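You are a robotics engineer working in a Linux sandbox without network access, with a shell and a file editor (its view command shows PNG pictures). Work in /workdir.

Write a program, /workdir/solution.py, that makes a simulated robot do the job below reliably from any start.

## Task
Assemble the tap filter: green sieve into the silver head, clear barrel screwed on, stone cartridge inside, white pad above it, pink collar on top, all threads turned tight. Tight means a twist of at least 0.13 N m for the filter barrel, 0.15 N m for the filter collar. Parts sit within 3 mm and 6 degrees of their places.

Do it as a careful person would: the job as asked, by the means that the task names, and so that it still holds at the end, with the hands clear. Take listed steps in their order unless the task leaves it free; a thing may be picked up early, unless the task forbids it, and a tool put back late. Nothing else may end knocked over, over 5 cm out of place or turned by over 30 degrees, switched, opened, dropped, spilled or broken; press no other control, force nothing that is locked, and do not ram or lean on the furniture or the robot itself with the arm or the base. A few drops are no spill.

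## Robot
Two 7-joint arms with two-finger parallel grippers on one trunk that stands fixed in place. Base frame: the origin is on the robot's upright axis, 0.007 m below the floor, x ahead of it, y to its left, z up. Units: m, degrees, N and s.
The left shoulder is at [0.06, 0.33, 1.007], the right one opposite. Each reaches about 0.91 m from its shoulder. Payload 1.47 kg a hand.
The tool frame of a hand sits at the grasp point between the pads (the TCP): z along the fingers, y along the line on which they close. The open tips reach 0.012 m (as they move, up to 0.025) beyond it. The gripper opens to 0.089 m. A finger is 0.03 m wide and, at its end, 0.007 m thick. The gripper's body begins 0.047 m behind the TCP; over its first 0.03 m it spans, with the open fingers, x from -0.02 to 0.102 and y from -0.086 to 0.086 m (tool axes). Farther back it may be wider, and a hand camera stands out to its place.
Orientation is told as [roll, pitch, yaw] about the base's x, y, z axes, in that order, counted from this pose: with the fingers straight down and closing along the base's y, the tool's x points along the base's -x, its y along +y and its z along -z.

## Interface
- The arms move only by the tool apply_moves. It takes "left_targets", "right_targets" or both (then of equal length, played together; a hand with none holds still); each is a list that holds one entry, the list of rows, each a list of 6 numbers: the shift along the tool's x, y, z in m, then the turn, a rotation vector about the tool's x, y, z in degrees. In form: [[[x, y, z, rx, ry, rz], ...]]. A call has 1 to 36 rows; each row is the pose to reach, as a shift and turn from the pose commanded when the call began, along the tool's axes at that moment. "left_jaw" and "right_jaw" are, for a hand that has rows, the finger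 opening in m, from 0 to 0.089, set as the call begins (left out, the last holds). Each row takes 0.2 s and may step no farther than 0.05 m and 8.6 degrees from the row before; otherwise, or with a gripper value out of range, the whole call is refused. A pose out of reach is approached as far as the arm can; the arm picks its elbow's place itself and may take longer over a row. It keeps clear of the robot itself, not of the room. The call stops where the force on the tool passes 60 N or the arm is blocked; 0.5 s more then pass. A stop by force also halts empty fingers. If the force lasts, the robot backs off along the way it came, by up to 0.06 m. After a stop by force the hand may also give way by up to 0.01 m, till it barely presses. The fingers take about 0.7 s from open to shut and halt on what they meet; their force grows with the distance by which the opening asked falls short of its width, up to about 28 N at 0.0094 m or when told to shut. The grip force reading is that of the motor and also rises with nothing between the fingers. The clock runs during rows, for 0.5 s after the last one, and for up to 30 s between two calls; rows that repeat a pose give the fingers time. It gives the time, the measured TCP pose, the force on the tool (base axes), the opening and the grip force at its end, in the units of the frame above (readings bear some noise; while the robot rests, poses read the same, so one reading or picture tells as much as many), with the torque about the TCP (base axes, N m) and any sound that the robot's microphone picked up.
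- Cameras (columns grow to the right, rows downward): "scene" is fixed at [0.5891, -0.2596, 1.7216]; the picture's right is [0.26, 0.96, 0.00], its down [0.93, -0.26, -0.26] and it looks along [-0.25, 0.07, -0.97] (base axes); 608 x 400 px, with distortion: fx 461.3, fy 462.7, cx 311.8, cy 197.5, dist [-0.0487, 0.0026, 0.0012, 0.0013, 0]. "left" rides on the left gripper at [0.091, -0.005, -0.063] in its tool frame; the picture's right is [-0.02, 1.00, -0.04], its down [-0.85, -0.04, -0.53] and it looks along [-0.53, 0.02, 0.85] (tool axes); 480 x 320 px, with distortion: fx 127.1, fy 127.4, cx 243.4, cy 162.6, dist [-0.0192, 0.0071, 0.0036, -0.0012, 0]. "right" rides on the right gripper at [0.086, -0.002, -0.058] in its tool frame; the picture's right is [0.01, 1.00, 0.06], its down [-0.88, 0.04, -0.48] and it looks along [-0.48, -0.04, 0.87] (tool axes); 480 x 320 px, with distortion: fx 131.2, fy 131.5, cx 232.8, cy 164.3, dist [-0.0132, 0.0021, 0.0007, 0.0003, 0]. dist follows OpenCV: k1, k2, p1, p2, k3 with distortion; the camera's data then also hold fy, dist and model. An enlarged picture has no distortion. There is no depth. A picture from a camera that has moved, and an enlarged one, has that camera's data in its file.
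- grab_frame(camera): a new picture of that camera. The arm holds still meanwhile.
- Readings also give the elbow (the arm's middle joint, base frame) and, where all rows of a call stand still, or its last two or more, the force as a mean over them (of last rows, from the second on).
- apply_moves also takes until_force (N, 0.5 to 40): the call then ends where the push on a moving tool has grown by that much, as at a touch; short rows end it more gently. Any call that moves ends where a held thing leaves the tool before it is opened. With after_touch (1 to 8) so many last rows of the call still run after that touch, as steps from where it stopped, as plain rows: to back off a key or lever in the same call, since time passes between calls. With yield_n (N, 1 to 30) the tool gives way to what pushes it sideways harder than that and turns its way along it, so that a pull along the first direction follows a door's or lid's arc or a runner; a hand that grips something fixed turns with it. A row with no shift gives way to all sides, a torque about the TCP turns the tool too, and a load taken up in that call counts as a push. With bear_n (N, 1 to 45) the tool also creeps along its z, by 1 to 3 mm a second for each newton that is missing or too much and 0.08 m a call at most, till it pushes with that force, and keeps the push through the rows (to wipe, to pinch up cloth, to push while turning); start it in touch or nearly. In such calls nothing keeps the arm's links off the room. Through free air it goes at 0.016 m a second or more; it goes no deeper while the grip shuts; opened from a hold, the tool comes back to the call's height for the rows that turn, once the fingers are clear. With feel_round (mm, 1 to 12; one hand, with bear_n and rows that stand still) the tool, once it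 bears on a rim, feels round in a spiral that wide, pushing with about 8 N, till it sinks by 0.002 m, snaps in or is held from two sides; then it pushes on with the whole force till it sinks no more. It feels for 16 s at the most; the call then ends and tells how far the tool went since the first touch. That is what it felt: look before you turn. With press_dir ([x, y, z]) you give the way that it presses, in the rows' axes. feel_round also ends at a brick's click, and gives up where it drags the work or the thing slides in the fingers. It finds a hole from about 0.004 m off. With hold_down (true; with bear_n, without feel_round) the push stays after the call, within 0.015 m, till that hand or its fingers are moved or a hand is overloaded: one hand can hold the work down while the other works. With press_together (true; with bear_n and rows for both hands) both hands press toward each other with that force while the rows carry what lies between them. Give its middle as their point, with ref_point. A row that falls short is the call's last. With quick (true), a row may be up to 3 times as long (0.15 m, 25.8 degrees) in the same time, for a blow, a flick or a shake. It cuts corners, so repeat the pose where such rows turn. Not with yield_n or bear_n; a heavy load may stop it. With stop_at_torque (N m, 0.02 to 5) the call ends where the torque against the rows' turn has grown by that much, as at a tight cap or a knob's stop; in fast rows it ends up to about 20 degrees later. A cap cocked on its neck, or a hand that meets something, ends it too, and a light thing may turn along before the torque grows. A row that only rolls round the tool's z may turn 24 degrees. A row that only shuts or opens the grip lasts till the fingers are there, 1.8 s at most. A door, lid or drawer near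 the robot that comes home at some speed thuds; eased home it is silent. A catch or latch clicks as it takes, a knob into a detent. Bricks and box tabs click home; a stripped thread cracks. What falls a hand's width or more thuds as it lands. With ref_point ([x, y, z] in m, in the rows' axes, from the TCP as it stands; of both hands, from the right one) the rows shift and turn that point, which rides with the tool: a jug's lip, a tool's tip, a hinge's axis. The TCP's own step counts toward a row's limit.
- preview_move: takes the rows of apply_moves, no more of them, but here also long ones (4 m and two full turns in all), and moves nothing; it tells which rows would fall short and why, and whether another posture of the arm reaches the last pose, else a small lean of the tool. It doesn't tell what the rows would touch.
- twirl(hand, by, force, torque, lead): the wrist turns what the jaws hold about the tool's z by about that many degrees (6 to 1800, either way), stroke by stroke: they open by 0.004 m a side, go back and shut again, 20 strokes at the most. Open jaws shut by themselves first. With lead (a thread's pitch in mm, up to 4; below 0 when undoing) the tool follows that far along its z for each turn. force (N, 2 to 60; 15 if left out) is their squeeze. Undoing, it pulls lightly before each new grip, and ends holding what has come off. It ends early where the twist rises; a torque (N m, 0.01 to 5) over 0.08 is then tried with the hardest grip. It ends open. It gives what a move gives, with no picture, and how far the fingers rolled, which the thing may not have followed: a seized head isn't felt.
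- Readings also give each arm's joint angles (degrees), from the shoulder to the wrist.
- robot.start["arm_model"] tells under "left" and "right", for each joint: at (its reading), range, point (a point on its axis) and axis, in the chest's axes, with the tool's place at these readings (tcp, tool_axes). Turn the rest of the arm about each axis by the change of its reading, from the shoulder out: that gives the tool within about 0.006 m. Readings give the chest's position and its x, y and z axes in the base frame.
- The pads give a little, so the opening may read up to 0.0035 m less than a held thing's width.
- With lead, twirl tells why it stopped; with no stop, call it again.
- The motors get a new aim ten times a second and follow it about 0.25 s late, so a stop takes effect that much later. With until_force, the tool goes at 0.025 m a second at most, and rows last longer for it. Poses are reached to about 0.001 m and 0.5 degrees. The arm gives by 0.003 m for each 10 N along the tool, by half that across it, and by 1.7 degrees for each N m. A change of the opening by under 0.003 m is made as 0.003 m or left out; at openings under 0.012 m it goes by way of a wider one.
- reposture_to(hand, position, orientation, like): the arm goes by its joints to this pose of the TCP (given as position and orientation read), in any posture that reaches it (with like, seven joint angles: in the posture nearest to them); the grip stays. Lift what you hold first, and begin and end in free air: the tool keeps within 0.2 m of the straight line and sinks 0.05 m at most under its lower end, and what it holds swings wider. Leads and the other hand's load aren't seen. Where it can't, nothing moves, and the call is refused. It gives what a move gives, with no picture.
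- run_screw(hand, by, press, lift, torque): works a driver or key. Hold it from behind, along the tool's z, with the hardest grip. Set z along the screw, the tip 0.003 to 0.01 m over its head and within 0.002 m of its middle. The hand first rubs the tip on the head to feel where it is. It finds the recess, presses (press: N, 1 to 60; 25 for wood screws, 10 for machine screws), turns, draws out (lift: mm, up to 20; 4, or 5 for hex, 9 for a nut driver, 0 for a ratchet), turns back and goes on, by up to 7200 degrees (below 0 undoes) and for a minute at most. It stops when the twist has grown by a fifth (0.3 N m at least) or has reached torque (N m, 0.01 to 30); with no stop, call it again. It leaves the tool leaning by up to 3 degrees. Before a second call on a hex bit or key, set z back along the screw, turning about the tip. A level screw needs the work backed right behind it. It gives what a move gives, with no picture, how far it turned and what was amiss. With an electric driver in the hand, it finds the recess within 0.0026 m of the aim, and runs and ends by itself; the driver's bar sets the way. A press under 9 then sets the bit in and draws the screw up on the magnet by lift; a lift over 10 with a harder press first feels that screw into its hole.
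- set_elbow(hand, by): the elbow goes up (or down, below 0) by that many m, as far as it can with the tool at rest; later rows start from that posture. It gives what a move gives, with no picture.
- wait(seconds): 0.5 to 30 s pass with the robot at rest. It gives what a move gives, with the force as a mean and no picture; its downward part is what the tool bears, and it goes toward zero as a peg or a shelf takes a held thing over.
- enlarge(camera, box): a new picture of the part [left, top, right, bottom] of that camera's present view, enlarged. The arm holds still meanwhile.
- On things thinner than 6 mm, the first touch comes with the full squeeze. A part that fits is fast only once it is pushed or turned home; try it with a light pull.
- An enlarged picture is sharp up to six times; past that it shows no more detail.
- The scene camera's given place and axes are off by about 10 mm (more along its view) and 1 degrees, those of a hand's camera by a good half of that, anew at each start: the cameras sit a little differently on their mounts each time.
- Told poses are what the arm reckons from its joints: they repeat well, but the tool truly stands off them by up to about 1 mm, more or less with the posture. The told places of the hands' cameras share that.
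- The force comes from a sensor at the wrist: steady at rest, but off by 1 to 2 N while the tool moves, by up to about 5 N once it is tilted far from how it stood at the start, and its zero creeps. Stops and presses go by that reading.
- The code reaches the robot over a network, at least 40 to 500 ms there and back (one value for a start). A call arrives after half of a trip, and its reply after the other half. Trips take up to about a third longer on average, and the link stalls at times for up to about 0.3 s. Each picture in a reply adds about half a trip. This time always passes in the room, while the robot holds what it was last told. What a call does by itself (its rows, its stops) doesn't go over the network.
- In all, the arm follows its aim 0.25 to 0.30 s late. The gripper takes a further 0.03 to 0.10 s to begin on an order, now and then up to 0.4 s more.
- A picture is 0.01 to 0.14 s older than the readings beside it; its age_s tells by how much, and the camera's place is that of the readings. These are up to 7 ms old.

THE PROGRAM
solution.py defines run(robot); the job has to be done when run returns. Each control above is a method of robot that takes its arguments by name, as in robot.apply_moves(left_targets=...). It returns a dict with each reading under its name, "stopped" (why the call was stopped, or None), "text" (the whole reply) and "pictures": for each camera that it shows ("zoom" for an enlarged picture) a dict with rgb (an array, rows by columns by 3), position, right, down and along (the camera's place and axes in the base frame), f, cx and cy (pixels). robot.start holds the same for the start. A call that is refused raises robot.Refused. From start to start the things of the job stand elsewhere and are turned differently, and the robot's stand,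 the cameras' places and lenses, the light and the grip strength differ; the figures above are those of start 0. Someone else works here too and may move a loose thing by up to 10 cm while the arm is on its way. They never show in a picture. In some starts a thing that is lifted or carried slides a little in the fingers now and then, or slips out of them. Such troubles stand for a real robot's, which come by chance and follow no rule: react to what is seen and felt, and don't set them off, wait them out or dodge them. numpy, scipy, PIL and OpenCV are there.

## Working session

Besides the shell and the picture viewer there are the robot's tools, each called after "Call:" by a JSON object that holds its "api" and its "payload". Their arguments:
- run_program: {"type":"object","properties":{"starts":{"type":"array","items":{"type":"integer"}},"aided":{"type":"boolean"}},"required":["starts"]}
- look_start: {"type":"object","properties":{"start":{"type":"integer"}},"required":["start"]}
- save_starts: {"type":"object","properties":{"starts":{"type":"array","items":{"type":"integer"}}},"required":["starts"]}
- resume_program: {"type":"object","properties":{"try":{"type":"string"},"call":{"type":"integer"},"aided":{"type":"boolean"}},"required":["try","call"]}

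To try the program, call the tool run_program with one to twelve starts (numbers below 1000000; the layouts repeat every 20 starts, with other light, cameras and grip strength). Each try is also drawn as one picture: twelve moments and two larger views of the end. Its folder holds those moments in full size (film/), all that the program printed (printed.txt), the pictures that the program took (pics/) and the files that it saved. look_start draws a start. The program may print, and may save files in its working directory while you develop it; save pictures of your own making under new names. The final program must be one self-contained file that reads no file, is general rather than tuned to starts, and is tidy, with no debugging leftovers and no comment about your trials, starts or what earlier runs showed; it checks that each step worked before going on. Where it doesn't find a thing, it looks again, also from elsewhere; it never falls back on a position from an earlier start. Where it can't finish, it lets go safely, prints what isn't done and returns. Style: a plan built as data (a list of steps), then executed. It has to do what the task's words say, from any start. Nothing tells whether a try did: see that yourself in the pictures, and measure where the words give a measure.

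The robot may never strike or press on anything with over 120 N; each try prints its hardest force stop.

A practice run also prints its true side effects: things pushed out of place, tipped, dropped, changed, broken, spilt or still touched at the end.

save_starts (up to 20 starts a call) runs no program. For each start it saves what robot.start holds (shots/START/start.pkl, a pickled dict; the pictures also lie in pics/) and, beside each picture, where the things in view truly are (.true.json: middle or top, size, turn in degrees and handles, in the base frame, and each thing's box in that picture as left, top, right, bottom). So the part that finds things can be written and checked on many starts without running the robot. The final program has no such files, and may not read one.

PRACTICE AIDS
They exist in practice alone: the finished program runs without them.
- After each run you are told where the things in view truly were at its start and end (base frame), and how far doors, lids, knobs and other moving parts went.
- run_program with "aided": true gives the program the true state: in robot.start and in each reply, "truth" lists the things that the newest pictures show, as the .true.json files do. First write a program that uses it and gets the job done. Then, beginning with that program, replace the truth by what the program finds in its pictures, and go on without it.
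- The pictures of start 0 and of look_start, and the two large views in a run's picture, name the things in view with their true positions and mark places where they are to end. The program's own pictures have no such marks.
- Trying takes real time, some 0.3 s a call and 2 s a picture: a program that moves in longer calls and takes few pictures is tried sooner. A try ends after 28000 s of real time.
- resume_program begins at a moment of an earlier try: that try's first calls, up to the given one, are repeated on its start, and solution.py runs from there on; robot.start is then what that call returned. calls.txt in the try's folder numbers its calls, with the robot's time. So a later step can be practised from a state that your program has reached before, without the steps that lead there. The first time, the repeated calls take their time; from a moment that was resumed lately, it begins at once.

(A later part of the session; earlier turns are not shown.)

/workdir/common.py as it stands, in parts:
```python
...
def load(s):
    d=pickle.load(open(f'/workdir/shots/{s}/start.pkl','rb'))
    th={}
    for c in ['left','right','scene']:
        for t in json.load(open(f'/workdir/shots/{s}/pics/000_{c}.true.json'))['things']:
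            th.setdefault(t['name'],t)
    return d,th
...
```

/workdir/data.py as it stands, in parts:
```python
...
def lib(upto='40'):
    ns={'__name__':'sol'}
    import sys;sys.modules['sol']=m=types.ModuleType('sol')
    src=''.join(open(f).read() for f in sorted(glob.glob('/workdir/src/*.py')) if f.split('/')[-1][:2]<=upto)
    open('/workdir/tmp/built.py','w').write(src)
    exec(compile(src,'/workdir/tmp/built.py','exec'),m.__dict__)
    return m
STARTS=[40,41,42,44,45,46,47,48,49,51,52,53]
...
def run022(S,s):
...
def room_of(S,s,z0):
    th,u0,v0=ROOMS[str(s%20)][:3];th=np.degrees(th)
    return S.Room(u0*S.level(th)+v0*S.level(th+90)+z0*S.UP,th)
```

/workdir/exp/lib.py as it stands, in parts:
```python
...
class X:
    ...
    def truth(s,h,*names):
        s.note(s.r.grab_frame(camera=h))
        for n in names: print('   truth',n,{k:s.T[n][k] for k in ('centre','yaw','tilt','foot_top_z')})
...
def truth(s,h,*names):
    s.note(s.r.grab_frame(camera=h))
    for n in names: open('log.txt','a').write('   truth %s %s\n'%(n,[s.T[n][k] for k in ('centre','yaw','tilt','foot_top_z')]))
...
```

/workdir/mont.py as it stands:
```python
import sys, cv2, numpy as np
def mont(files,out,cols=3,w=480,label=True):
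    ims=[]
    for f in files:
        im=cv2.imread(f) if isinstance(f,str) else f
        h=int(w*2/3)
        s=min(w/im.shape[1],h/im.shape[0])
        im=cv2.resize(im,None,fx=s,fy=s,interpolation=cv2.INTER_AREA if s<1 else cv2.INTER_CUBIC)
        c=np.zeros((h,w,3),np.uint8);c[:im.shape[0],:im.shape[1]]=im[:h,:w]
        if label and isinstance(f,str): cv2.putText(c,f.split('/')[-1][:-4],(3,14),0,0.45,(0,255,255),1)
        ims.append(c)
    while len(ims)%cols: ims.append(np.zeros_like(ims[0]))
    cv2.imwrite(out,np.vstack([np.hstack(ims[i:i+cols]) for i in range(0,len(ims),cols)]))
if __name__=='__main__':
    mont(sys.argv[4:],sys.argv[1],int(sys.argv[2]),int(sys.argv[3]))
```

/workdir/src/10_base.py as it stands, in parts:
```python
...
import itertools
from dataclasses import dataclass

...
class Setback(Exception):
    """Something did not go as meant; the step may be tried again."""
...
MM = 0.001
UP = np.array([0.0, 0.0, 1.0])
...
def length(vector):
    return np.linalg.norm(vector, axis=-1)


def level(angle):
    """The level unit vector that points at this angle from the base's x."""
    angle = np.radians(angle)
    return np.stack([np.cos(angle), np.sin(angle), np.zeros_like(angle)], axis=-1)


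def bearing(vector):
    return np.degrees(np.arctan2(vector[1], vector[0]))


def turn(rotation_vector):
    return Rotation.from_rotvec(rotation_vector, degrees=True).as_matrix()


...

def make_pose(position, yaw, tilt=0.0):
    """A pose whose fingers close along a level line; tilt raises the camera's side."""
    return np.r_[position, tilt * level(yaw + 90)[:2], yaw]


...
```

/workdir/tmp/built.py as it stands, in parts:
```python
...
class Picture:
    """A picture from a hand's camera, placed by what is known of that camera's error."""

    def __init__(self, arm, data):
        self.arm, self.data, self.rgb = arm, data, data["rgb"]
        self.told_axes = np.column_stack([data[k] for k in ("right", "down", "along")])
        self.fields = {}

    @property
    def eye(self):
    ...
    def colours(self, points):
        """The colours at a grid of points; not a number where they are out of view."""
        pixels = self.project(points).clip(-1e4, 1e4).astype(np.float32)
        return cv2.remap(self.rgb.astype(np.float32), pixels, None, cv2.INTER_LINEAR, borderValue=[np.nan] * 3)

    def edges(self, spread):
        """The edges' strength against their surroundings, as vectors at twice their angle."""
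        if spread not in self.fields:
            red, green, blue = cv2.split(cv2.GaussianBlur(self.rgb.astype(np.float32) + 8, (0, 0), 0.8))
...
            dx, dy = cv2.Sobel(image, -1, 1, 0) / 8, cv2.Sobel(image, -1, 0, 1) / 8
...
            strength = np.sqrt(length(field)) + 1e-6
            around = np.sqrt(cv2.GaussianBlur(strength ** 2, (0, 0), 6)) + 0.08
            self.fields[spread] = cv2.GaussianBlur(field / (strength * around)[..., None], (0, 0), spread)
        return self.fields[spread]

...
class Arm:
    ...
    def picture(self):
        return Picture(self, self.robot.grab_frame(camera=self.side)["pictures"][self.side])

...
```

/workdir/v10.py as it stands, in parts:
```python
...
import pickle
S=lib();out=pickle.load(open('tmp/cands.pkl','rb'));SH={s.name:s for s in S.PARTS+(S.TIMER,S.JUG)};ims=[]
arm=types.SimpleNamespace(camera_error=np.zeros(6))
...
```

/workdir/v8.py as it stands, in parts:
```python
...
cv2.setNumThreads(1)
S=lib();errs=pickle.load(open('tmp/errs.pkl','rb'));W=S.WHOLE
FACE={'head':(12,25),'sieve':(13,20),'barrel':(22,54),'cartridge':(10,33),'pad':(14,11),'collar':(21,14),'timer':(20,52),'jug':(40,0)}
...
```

View /workdir/tmp/m.png

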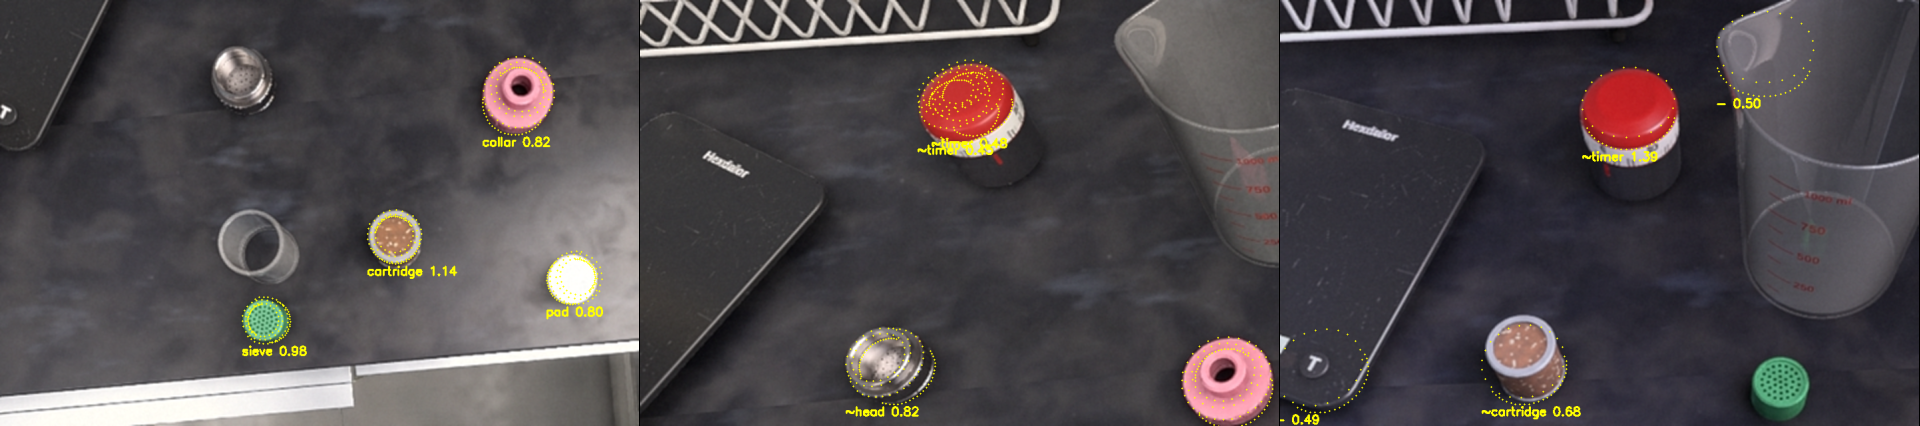

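```bash
cd /workdir && ls -t exp | head -20; for r in 018 019; do echo == $r; grep -v "^ *$" runs/${r}_start10/printed.txt | cut -c1-150 | head -32; done
```

```text
c1.py
e12.py
e11.py
e10.py
e9.py
e8.py
e7.py
e6.py
lib.py
e5.py
e4.py
e3.py
e2.py
e1.py
== 018
0.029 [(0.0441, 0.1, 0, [0.756, 0.766], ''), (0.0402, 0.1, 0, [0.756, 0.766], ''), (0.0367, 0.9, 6, [0.758, 0.775], '')] lifted 6 [0.777, 0.794] None
0.0265 [(0.0437, 0.1, 0, [0.756, 0.766], ''), (0.0398, 0.1, 0, [0.756, 0.766], ''), (0.0371, 0.7, 1, [0.755, 0.77], '')] lifted 1 [0.775, 0.789] None
0.0265 [(0.0421, 0.1, 0, [0.756, 0.766], ''), (0.0378, 0.0, 0, [0.756, 0.766], ''), (0.0343, 0.2, 4, [0.757, 0.777], '')] lifted 4 [0.779, 0.798] None
0.029 [(0.0425, 0.1, 0, [0.756, 0.766], ''), (0.0382, 0.1, 0, [0.756, 0.766], ''), (0.0339, 0.7, 10, [0.759, 0.78], '')] lifted 10 [0.78, 0.801] None
0.0255 [(0.0421, 0.1, 0, [0.756, 0.766], ''), (0.0351, 0.8, 1, [0.756, 0.773], '')] lifted 2 [0.777, 0.795] None
0.0255 [(0.0425, 0.1, 0, [0.756, 0.766], ''), (0.0273, 1.3, 27, [0.766, 0.794], '')] lifted 27 [0.787, 0.814] None
0.031 [(0.0421, 0.1, 0, [0.756, 0.766], ''), (0.0378, 0.1, 0, [0.756, 0.766], ''), (0.0304, 4.7, 0, [0.756, 0.766], 'stopped in row 2 (right hand): th
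== 019
```

```bash
cd /workdir && cat exp/e10.py | cut -c1-220 | head -40; echo; grep -v "^ *$" runs/017_start10/printed.txt | cut -c1-170 | head -24
```

```text
def run(robot):
    x=X(robot);x.model=robot.start['arm_model'];h='right'
    z0=0.756;R=ori([0,0,90])
    for dz,seq in ((0.029,(0.044,0.040,0.0365)),(0.0265,(0.044,0.040,0.0365)),(0.0265,(0.042,0.038,0.034)),(0.029,(0.042,0.038,0.034)),(0.0255,(0.042,0.035)),(0.0255,(0.042,0.031)),(0.031,(0.042,0.038,0.034))):
        x.jaw(h,0.055)
        x.truth(h,'pad');c=x.c('pad')
        x.go(h,[c[0],c[1],z0+dz],R);x.go(h,[c[0],c[1],z0+dz],R)
        out=[]
        for g in seq:
            r=x.jaw(h,g);x.truth(h,'pad');out.append((r['right_finger_gap'],r['right_gripper_force'],x.T['pad']['tilt'],x.T['pad']['foot_top_z'],(r['stopped'] or '')[:50]))
        x.zoom(h,c)
        r=x.go(h,[c[0],c[1],z0+dz+0.02],R,step=0.01);x.truth(h,'pad')
        print(dz,out,'lifted',x.T['pad']['tilt'],x.T['pad']['foot_top_z'],r['stopped'])
        x.zoom(h,c+[0,0,0.02])
        x.go(h,[c[0],c[1],z0+dz+0.001],R,step=0.01)
```

```bash
cd /workdir && sed -i 's/from dataclasses import dataclass$/from dataclasses import dataclass, replace/' src/10_base.py && cat > src/15_parts.py <<'EOF'
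# ---------------------------------------------------------------- the things

WHOLE, NEAR, WIDE_NEAR, FAR = (-180, 180), (-75, 75), (-125, 125), (110, 250)


@dataclass(frozen=True)
class Shape:
    """A round thing at its usual size. Lengths are in mm, heights count from its foot."""
    name: str
    width: float
    height: float
    rings: tuple                   # its edges: radius, height, and the arc that a camera sees
    face: tuple                    # radius and height of the ring on which its colour is judged
    redness: tuple = (-0.17, 0.17)  # this and the next three: ranges, as logarithms of ratios
    blueness: tuple = (-0.3, 0.2)
    lightness: tuple = (-9, 9)
    mottle: tuple = (0, 9)
    least_match: float = 0.8
    grip: float = 4.0              # how high the fingertips take it
    seat: float = 0.0              # how high its foot sits in the finished filter
    threaded: bool = False


HEAD = Shape("head", 47.7, 25.0, face=(12, 25), mottle=(0.08, 9), least_match=0.55, threaded=True,
             rings=((19.95, 24.8, WHOLE), (23.6, 16.8, WIDE_NEAR), (22.4, 0.8, NEAR),
                    (16.35, 24.6, WHOLE), (16.3, 17.7, FAR)))
SIEVE = Shape("sieve", 31.65, 20.3, face=(13, 20), redness=(-2, -0.17), blueness=(-2, 0), grip=12, seat=4.2,
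              rings=((15.85, 20.2, WHOLE), (15.7, 1.5, NEAR)))
BARREL = Shape("barrel", 46.0, 53.9, face=(22, 54), least_match=0.7, grip=34, seat=16.7, threaded=True,
               rings=((23.6, 53.7, WHOLE), (20.6, 53.5, WHOLE), (23.5, 1.6, NEAR), (20.6, 2.1, FAR)))
CARTRIDGE = Shape("cartridge", 39.7, 33.3, face=(10, 33), redness=(0.1, 0.7), blueness=(-0.9, -0.1), grip=21, seat=24.9,
                  rings=((19.7, 33.1, WHOLE), (15.2, 34.2, WHOLE), (19.5, 2.6, NEAR)))
PAD = Shape("pad", 39.5, 10.9, face=(13, 11), lightness=(0.2, 9), mottle=(0, 0.07), least_match=1.2, grip=1.5, seat=58.2,
            rings=((19.5, 10.6, WHOLE), (19.4, 2.3, NEAR)))
COLLAR = Shape("collar", 53.1, 26.0, face=(21, 14), redness=(0.15, 0.85), blueness=(-0.12, 0.5), seat=61.5, threaded=True,
               rings=((27.2, 13.5, WHOLE), (8.0, 25.5, WHOLE), (12.8, 26.9, WHOLE), (27.4, 2.2, NEAR)))
TIMER = Shape("timer", 64, 58, face=(20, 52), redness=(0.7, 9), blueness=(-9, 9), least_match=0.6,
              rings=((31.5, 48, WHOLE), (31.5, 37, NEAR)))
JUG = Shape("jug", 124, 148, face=(40, 0), least_match=0.5, rings=((48, 0, WHOLE), (60, 144, WIDE_NEAR)))
JUG_HANDLE, JUG_SPOUT = 0.093, 0.06

PARTS = (COLLAR, SIEVE, CARTRIDGE, PAD, BARREL, HEAD)  # the easiest to tell apart come first


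def stacked(parts):
    """How these parts, from the head upward, look when they are put together."""
    top, casing = parts[-1], [part for part in parts if part.threaded][-1]
    if top is HEAD:
        return HEAD
    rings = [(radius, height + casing.seat, arc) for radius, height, arc in casing.rings[:2]] + [HEAD.rings[2]]
    return replace(top, name=HEAD.name, width=casing.width, height=casing.seat + casing.height, rings=tuple(rings),
                   face=(top.face[0], top.face[1] + top.seat), least_match=0.5, grip=casing.seat + casing.grip)


EOF
cat > src/20_vision.py <<'EOF'
# ---------------------------------------------------------------- seeing
# A fit places a shape: [x, y, z of its foot, scale, lean x, lean y].


def ring_points(rings, fits, eye, count):
    """Points on the arcs seen from the eye, as an array of fits by rings by count by 3."""
    radius, height = (np.array([ring[i] for ring in rings])[:, None] * MM for i in (0, 1))
    angles = np.radians([np.linspace(*ring[2], count) for ring in rings])
    local = np.stack([radius * np.cos(angles), radius * np.sin(angles), height + 0 * angles], axis=-1)
    facing = np.outer(bearing((eye - fits[:, :3]).T), UP)
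    frames = turn(np.c_[fits[:, 4:], np.zeros(len(fits))]) @ turn(facing) * fits[:, 3, None, None]
    return fits[:, None, None, :3] + local @ frames.transpose(0, 2, 1)[:, None]


def box_around(foot, reach, height):
    return foot + [reach * level(angle) + z * UP for angle in range(0, 360, 30) for z in (0, height)]


class Picture:
    """A picture from a hand's camera, placed by what is known of that camera's error."""

    def __init__(self, arm, data):
        self.arm, self.data, self.rgb = arm, data, data["rgb"].astype(np.float32)
        self.told_axes = np.column_stack([data[k] for k in ("right", "down", "along")])
        self.fields = {}

    @property
    def eye(self):
        return self.data["position"] + self.told_axes @ self.arm.camera_error[:3]

    @property
    def axes(self):
        return self.told_axes @ turn(self.arm.camera_error[3:])

    def project(self, points):
        seen = (points - self.eye) @ self.axes
        x, y = (seen[..., i] / np.maximum(seen[..., 2], 1e-3) for i in (0, 1))
        if "dist" in self.data:
            k1, k2, p1, p2, _ = self.data["dist"]
            r2 = x * x + y * y
            gain = 1 + k1 * r2 + k2 * r2 * r2
            x, y = (x * gain + 2 * p1 * x * y + p2 * (r2 + 2 * x * x),
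                    y * gain + 2 * p2 * x * y + p1 * (r2 + 2 * y * y))
        f = self.data["f"]
        pixels = np.stack([self.data["cx"] + f * x, self.data["cy"] + self.data.get("fy", f) * y], axis=-1)
        return pixels.clip(-1e4, 1e4).astype(np.float32)

    def pixel_size(self, point):
        return (point - self.eye) @ self.axes[:, 2] / self.data["f"]

    def colours(self, points):
        """The colours at a grid of points; not a number where they are out of view."""
        return cv2.remap(self.rgb + 5, self.project(points), None, cv2.INTER_LINEAR, borderValue=[np.nan] * 3)

    def edges(self, spread):
        """The edges' strength against their surroundings, as vectors at twice their angle."""
        if spread not in self.fields:
            red, green, blue = cv2.split(cv2.GaussianBlur(self.rgb + 8, (0, 0), 0.8))
            image = np.dstack([np.sqrt((red + green + blue) / 3), 25 * (red - green) / (red + green + 30)])
            dx, dy = cv2.Sobel(image, -1, 1, 0) / 8, cv2.Sobel(image, -1, 0, 1) / 8
            field = np.dstack([(dx * dx - dy * dy).sum(axis=2), (2 * dx * dy).sum(axis=2)])
            strength = np.sqrt(length(field)) + 1e-6
            around = np.sqrt(cv2.GaussianBlur(strength ** 2, (0, 0), 6)) + 0.08
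            self.fields[spread] = cv2.GaussianBlur(field / (strength * around)[..., None], (0, 0), spread)
        return self.fields[spread]

    def match(self, rings, fits, spread, count):
        """For each fit, how well the rings lie on edges."""
        pixels = self.project(ring_points(rings, fits, self.eye, count + 2))
        tx, ty = np.moveaxis(pixels[:, :, 2:] - pixels[:, :, :-2], -1, 0).reshape(2, len(fits), -1)
        field = cv2.remap(self.edges(spread), pixels[:, :, 1:-1].reshape(len(fits), -1, 2), None, cv2.INTER_LINEAR)
        across = (field[..., 0] * (ty * ty - tx * tx) - field[..., 1] * 2 * tx * ty) / (tx * tx + ty * ty + 1e-9)
        weights = np.repeat([end - start for _, _, (start, end) in rings], count)
        return across @ weights / weights.sum()

    def refine(self, rings, fit, free, spreads):
        """Climbs to the best fit nearby, changing only the numbers listed in free. Returns it with its match."""
        pixel, radius = self.pixel_size(fit[:3]), rings[0][0] * MM
        units = np.diag([pixel, pixel, pixel, pixel / radius, *[np.degrees(pixel / radius)] * 2])[list(free)]
        moves = np.array(list(itertools.product((0, -1, 1), repeat=len(free)))) @ units
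        for spread in spreads:
            step = spread
            for _ in range(40):
                scores = self.match(rings, fit + step * moves, spread, 48)
                fit = fit + step * moves[scores.argmax()]
                if scores.argmax() == 0:
                    step /= 2
                    if step < spread / 10:
                        break
        return fit, scores.max()

    def looks(self, shape, fit):
        """The redness, blueness, lightness and mottle of the shape's face at this fit."""
        rings = ring_points([(*shape.face, WHOLE), (0.8 * shape.width, 0, WHOLE)], fit[None], self.eye, 32)[0]
        face, ground = (ring[~np.isnan(ring[:, 0])] for ring in np.log(self.colours(rings)))
        if len(face) < 16 or len(ground) == 0:
            return [np.nan] * 4
        red, green, blue = np.median(face, axis=0) - np.log(np.median(self.rgb[::4, ::4], axis=(0, 1)) + 5)
        return red - green, blue - green, np.median(face) - np.median(ground), face.mean(axis=1).std()

    def looks_like(self, shape, fit):
        ranges = shape.redness, shape.blueness, shape.lightness, shape.mottle
        return all(low <= value <= high for value, (low, high) in zip(self.looks(shape, fit), ranges))

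    def find(self, shape, height, scale, allowed):
        """The best sighting of the shape upright at about this height, with its foot where allowed, or None."""
        radius, top = (size * MM * scale for size in shape.rings[0][:2])
        rows, columns = np.mgrid[0:self.rgb.shape[0]:3, 0:self.rgb.shape[1]:3]
        rays = np.dstack([columns - self.data["cx"], rows - self.data["cy"], 0 * rows + self.data["f"]]) @ self.axes.T
        rays = rays[rays[..., 2] < 0]
        feet = self.eye + rays * (height + top - self.eye[2]) / rays[:, 2:] - top * UP
        fits = np.c_[feet, np.tile([scale, 0, 0], (len(feet), 1))][allowed(feet)]
        if len(fits) == 0:
            return None
        spread = float(np.clip(round(radius / self.pixel_size(np.median(fits[:, :3], axis=0)) / 15), 2, 5))
        scores, sightings = self.match(shape.rings, fits, spread, 14), []
        for _ in range(4):
            start = fits[scores.argmax()]
            if scores.max() < 0.1:
                break
            scores[length(fits - start) < radius] = 0
            fit, score = self.refine(shape.rings, start, (0, 1, 3), (spread, 1.2, 0.6))
            if score > shape.least_match and abs(fit[3] / scale - 1) < 0.16 and self.looks_like(shape, fit):
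                sightings.append(Sighting(self, fit, score))
        return best_of(sightings)

    def counter_corner(self, height):
        """Where the dark counter's front edge meets the side wall, and the heading into the counter."""
        below = np.r_[self.eye[:2], height]
        depths, offsets = np.arange(-0.45, 0.75, 0.005), np.arange(-0.7, 0.75, 0.005)

        def shades(heading):
            points = below + depths[:, None, None] * level(heading) + offsets[:, None] * level(heading + 90)
            return np.log(self.colours(points).mean(axis=2) + 5)

        def darkening(image):
            return np.nansum(np.clip(image[:-2] - image[2:], -0.25, 0.25), axis=1)

        def innermost(lines):
            return np.flatnonzero(lines >= 0.6 * lines.max())[-1]

        heading = max(np.arange(-35.0, 55.0), key=lambda angle: darkening(shades(angle)[depths < 0.25]).max())
        image = shades(heading)
        fronts = darkening(image[depths < 0.25])
        front = innermost(fronts)
        walls = darkening(image[front:front + 90, offsets < -0.05].T)
        if fronts.max() < 15 or walls.max() < 9:
            raise Setback("the counter's edge and the wall are not in sight")
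        return below + depths[front] * level(heading) + offsets[innermost(walls)] * level(heading + 90), heading

    def upright_bars(self, feet):
        """For each foot, how much lighter a thin bar above it is than what lies on both sides of it."""
        aside = np.cross(feet - self.eye, UP)
        aside = (0.016 * aside / length(aside)[:, None])[:, None]
        bars = feet[:, None] + np.linspace(0.035, 0.115, 17)[:, None] * UP
        left, middle, right = (np.log(self.colours(bars + side * aside).mean(axis=2)) for side in (-1, 0, 1))
        return np.nan_to_num(middle - np.maximum(left, right)).clip(0, 0.3).mean(axis=1)


@dataclass
class Sighting:
    picture: Picture
    fit: np.ndarray
    score: float

    def foot(self, scale):
        """Where the thing is, judging its distance by its known size."""
        return self.picture.eye + (self.fit[:3] - self.picture.eye) * scale / self.fit[3]


def best_of(sightings):
    return max(filter(None, sightings), key=lambda sighting: sighting.score, default=None)


EOF
cat > v11.py <<'EOF'
from data import *
import pickle,time
S=lib();errs=pickle.load(open('tmp/errs.pkl','rb'));SH={s.name:s for s in S.PARTS};np.set_printoptions(suppress=True,precision=2,linewidth=200)
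L={n:[] for n in SH}
for s in STARTS:
    arm,P,T=run022(S,s);err,z0,sc=errs[s];room=room_of(S,s,z0)
    tiles=[p for p in P if p.tag[0]=='t' or p.tag in 'BC']
    def allowed(f):
        l=room.local(f);return (l[:,0]>-0.02)&(l[:,0]<.55)&(l[:,1]>-.01)&(l[:,1]<.8)
    js=[p.find(S.JUG,z0,1,allowed) for p in tiles];j=S.best_of(js);line=f'{s} '
    if j:
        a=np.arange(0,360,5.);b=np.max([p.upright_bars(j.fit[:3]+.093*S.level(a)) for p in tiles if p.tag[0]=='t'],0)
        line+='jug %.2f %s true %s best %.2f %s spread %.3f'%(j.score,room.local(j.fit[:3]),T.get('jug',{}).get('yaw',np.nan)%360,b.max(),a[b>b.max()-.07],max(np.linalg.norm(x.fit[:2]-j.fit[:2]) for x in js if x))
    for p in P:
        if p.tag in SH:
            g=p.find(SH[p.tag],z0,.97,lambda f:np.linalg.norm(f[:,:2]-p.truth[p.tag][:2],axis=1)<.04)
            if g is None: line+=' MISS '+p.tag+p.file[-12:-9]
            else: L[p.tag].append([g.score,*p.looks(SH[p.tag],g.fit)])
    print(line)
for n in L: print(n,np.min(L[n],0),np.max(L[n],0))
EOF
python3 v11.py
```

```text
40 jug 0.74 [0.39 0.35 0.  ] true 245.0 best 0.19 [ 30.  35. 240. 245.] spread 0.006
41 jug 0.78 [0.4  0.34 0.  ] true 328.0 best 0.23 [300. 305. 310. 315. 320. 325. 330.] spread 0.007
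42 jug 0.62 [0.4  0.39 0.  ] true nan best 0.30 [245. 250. 255. 260. 265.] spread 0.002
44 jug 0.86 [0.44 0.29 0.  ] true 227.0 best 0.30 [225. 230. 235. 240. 245. 250. 255.] spread 0.006
45 jug 0.87 [0.34 0.37 0.  ] true nan best 0.26 [280. 285. 290. 295. 300.] spread 0.007 MISS head030
46 jug 0.86 [0.34 0.28 0.  ] true 273.0 best 0.29 [265. 270. 275. 280.] spread 0.007
47 jug 0.76 [0.39 0.33 0.  ] true 292.0 best 0.30 [275. 280. 285. 290. 295. 300.] spread 0.011
48 jug 0.63 [0.4  0.36 0.  ] true nan best 0.00 [  0.   5.  10.  15.  20.  25.  30.  35.  40.  45.  50.  55.  60.  65.  70.  75.  80.  85.  90.  95. 100. 105. 110. 115. 120. 125. 130. 135. 140. 145. 150. 155. 160. 165. 170. 175. 180. 185. 190.
 195. 200. 205. 210. 215. 220. 225. 230. 235. 240. 245. 250. 255. 260. 265. 270. 275. 280. 285. 290. 295. 300. 305. 310. 315. 320. 325. 330. 335. 340. 345. 350. 355.] spread 0.003 MISS pad041 MISS pad044
49 jug 0.87 [0.42 0.33 0.  ] true 254.0 best 0.30 [240. 245. 250. 255. 260. 265. 270.] spread 0.007
51 jug 0.73 [0.38 0.38 0.  ] true 231.0 best 0.30 [220. 225. 230. 235. 240.] spread 0.006
52 jug 0.83 [0.36 0.29 0.  ] true 231.0 best 0.02 [  0.   5.  10.  15.  20.  25.  30.  35.  40.  45.  50.  55.  60.  65.  70.  75.  80.  85.  90.  95. 100. 105. 110. 115. 120. 125. 130. 135. 140. 145. 150. 155. 160. 165. 170. 175. 180. 185. 190.
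 195. 200. 205. 210. 215. 220. 225. 230. 235. 240. 245. 250. 255. 260. 265. 270. 275. 280. 285. 290. 295. 300. 305. 310. 315. 320. 325. 330. 335. 340. 345. 350. 355.] spread 0.002 MISS pad044
53 jug 0.85 [0.3  0.34 0.  ] true 254.0 best 0.30 [245. 250. 255. 260.] spread 0.007
collar [ 1.2   0.2  -0.    0.61  0.06] [1.56 0.5  0.14 1.23 0.33]
sieve [ 1.4  -0.84 -0.59  0.34  0.04] [ 1.76 -0.35 -0.23  0.86  0.26]
cartridge [ 1.42  0.27 -0.37  0.17  0.05] [ 1.81  0.35 -0.21  0.76  0.2 ]
pad [ 1.5  -0.11 -0.12  0.67  0.  ] [ 1.84  0.01 -0.02  1.69  0.03]
barrel [ 1.   -0.04 -0.09  0.39  0.08] [ 1.46  0.01 -0.01  1.05  0.18]
head [ 0.6  -0.02 -0.1   0.    0.2 ] [ 1.2   0.08 -0.01  1.41  0.59]
```

```bash
cd /workdir && cat > v12.py <<'EOF'
from data import *
import pickle
S=lib();errs=pickle.load(open('tmp/errs.pkl','rb'));ims=[]
for s in STARTS:
    arm,P,T=run022(S,s);arm.camera_error,z0,sc=errs[s]
    for p in P:
      for sh in (S.PAD,S.COLLAR):
        if p.tag==sh.name:
            f,q=p.refine(sh.rings,np.r_[p.truth[p.tag][:2],z0,sc,0,0],(0,1,3),(3,1.2,.6));l=p.looks(sh,f)
            if not p.looks_like(sh,f) or (sh is S.COLLAR and l[0]<.25): print(s,q,np.round(l,2));ims.append(p.file)
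mont(ims,'tmp/m.png',5,300)
EOF
python3 v12.py
```

```text
42 1.429507192345412 [ 0.2  -0.    0.71  0.14]
48 1.8313996151966208 [-0.01 -0.04  1.09  0.15]
48 1.7649712222171765 [-0.03 -0.06  1.29  0.19]
52 1.6730576056767912 [-0.02 -0.09  1.56  0.19]
```

View /workdir/tmp/m.png

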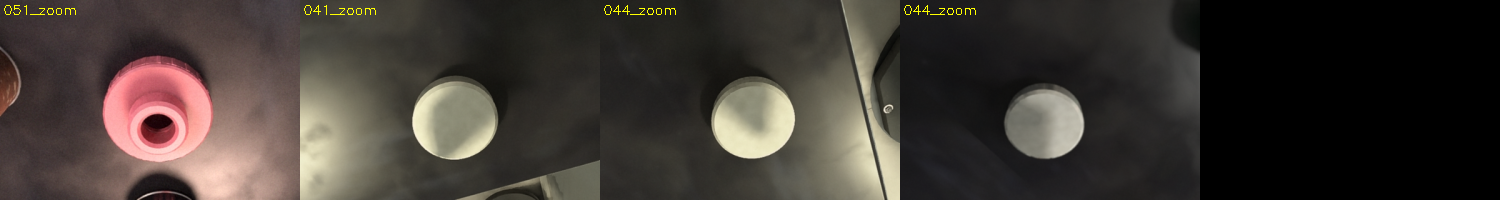

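```bash
cd /workdir && python3 - <<'EOF'
import pickle,numpy as np
out=pickle.load(open('tmp/cands.pkl','rb'))
for n in ('pad','barrel','head','jug'):
    d={}
    for o in out:
        if o[2]==n and o[3].strip('~')!=n and abs(o[6])<.17 and abs(o[5]/.97-1)<.16: d[o[3]]=max(d.get(o[3],0),round(float(o[4]),2))
    print(n,d)
s=open('src/15_parts.py').read()
s=s.replace("    mottle: tuple = (0, 9)\n","").replace(" mottle=(0.08, 9),","").replace(" mottle=(0, 0.07),","").replace("this and the next three","this and the next two").replace("redness=(0.15, 0.85), blueness=(-0.12, 0.5)","redness=(0.08, 0.85), blueness=(-0.15, 0.5)")
open('src/15_parts.py','w').write(s)
s=open('src/20_vision.py').read()
s=s.replace("blueness, lightness and mottle","blueness and lightness").replace("[np.nan] * 4","[np.nan] * 3").replace(", face.mean(axis=1).std()","").replace(", shape.mottle","")
open('src/20_vision.py','w').write(s)
EOF
cat exp/e7.py | cut -c1-200 | tail -32
```

```text
pad {'-': 0.9, '~jug': 0.52, 'jug': 0.51, '~head': 1.11, '~cartridge': 0.63, '~barrel': 1.35, 'barrel': 1.16, 'head': 1.12, 'cartridge': 1.74}
barrel {'cartridge': 1.16, '~head': 0.88, '~sieve': 0.52, '-': 0.79, '~pad': 0.96, 'jug': 0.36, '~jug': 0.4, 'sieve': 0.34, 'head': 0.92, '~cartridge': 0.97, '~collar': 0.38, 'pad': 0.53}
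head {'barrel': 1.0, 'pad': 1.02, '~barrel': 0.8, '~cartridge': 0.29, '~pad': 0.72, '-': 0.42, '~jug': 0.36, 'jug': 0.3}
jug {'-': 0.87, '~collar': 0.39, '~sieve': 0.33, '~barrel': 0.36, '~head': 0.32, '~cartridge': 0.34, '~pad': 0.34, '~timer': 0.39}
def side(a,e):
    a,e=np.radians([a,e])
    z=np.array([np.cos(e)*np.cos(a),np.cos(e)*np.sin(a),-np.sin(e)]);xx=np.array([-np.sin(e)*np.cos(a),-np.sin(e)*np.sin(a),-np.cos(e)])
    return np.c_[xx,np.cross(z,xx),z]
def run(robot):
    x=X(robot);x.model=robot.start['arm_model'];h='right'
    z0=0.756
    x.go(h,x.pose(h)[0]);x.jaw(h,0.056)
    x.rows(h,[[0,0,-0.003*k,0,0,-8*k] for k in range(1,3)],'back')
    x.truth(h,'head');c=x.c('head');R=ori([0,0,100])
    x.go(h,[c[0],c[1],z0+0.072],R);x.go(h,[c[0],c[1],z0+0.072],R);x.jaw(h,0)
    x.go(h,[c[0],c[1],z0+0.172],R,step=0.02);x.truth(h,'head','barrel')
    c=x.c('head');zb=x.T['head']['foot_top_z'][0]
    S=side(-80,30)
    tip=np.array([c[0],c[1],zb+0.009])+0.011*np.array([np.cos(np.radians(-80)),np.sin(np.radians(-80)),0])
    p=tip-S@[-0.015,0,0.023]
    k=Kin(x.model['left'],np.array([0,0,1.007]))
    print(p,k.ik(p,S,x.last['left_joint angles'],free=range(7)))
    x.go('left',p-0.1*S[:,2],S,jaw=0.075)
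    x.note(robot.grab_frame(camera='left'))
    x.go('left',p-0.04*S[:,2],S,step=0.02);x.zoom('left',c)
    x.go('left',p,S,step=0.01);x.go('left',p,S,step=0.01);x.zoom('left',c);x.zoom('right',c)
    x.jaw('left',0);x.show('r',h,x.last);x.zoom('left',c);x.zoom('right',c);x.zoom('scene',c,0.15)
    x.truth(h,'head','barrel')
    r=x.rows(h,[[0,0,0,0,0,1.0*k] for k in range(1,37)],'turn',stop_at_torque=0.1);x.show('l','left',r)
    x.truth(h,'head','barrel')
```

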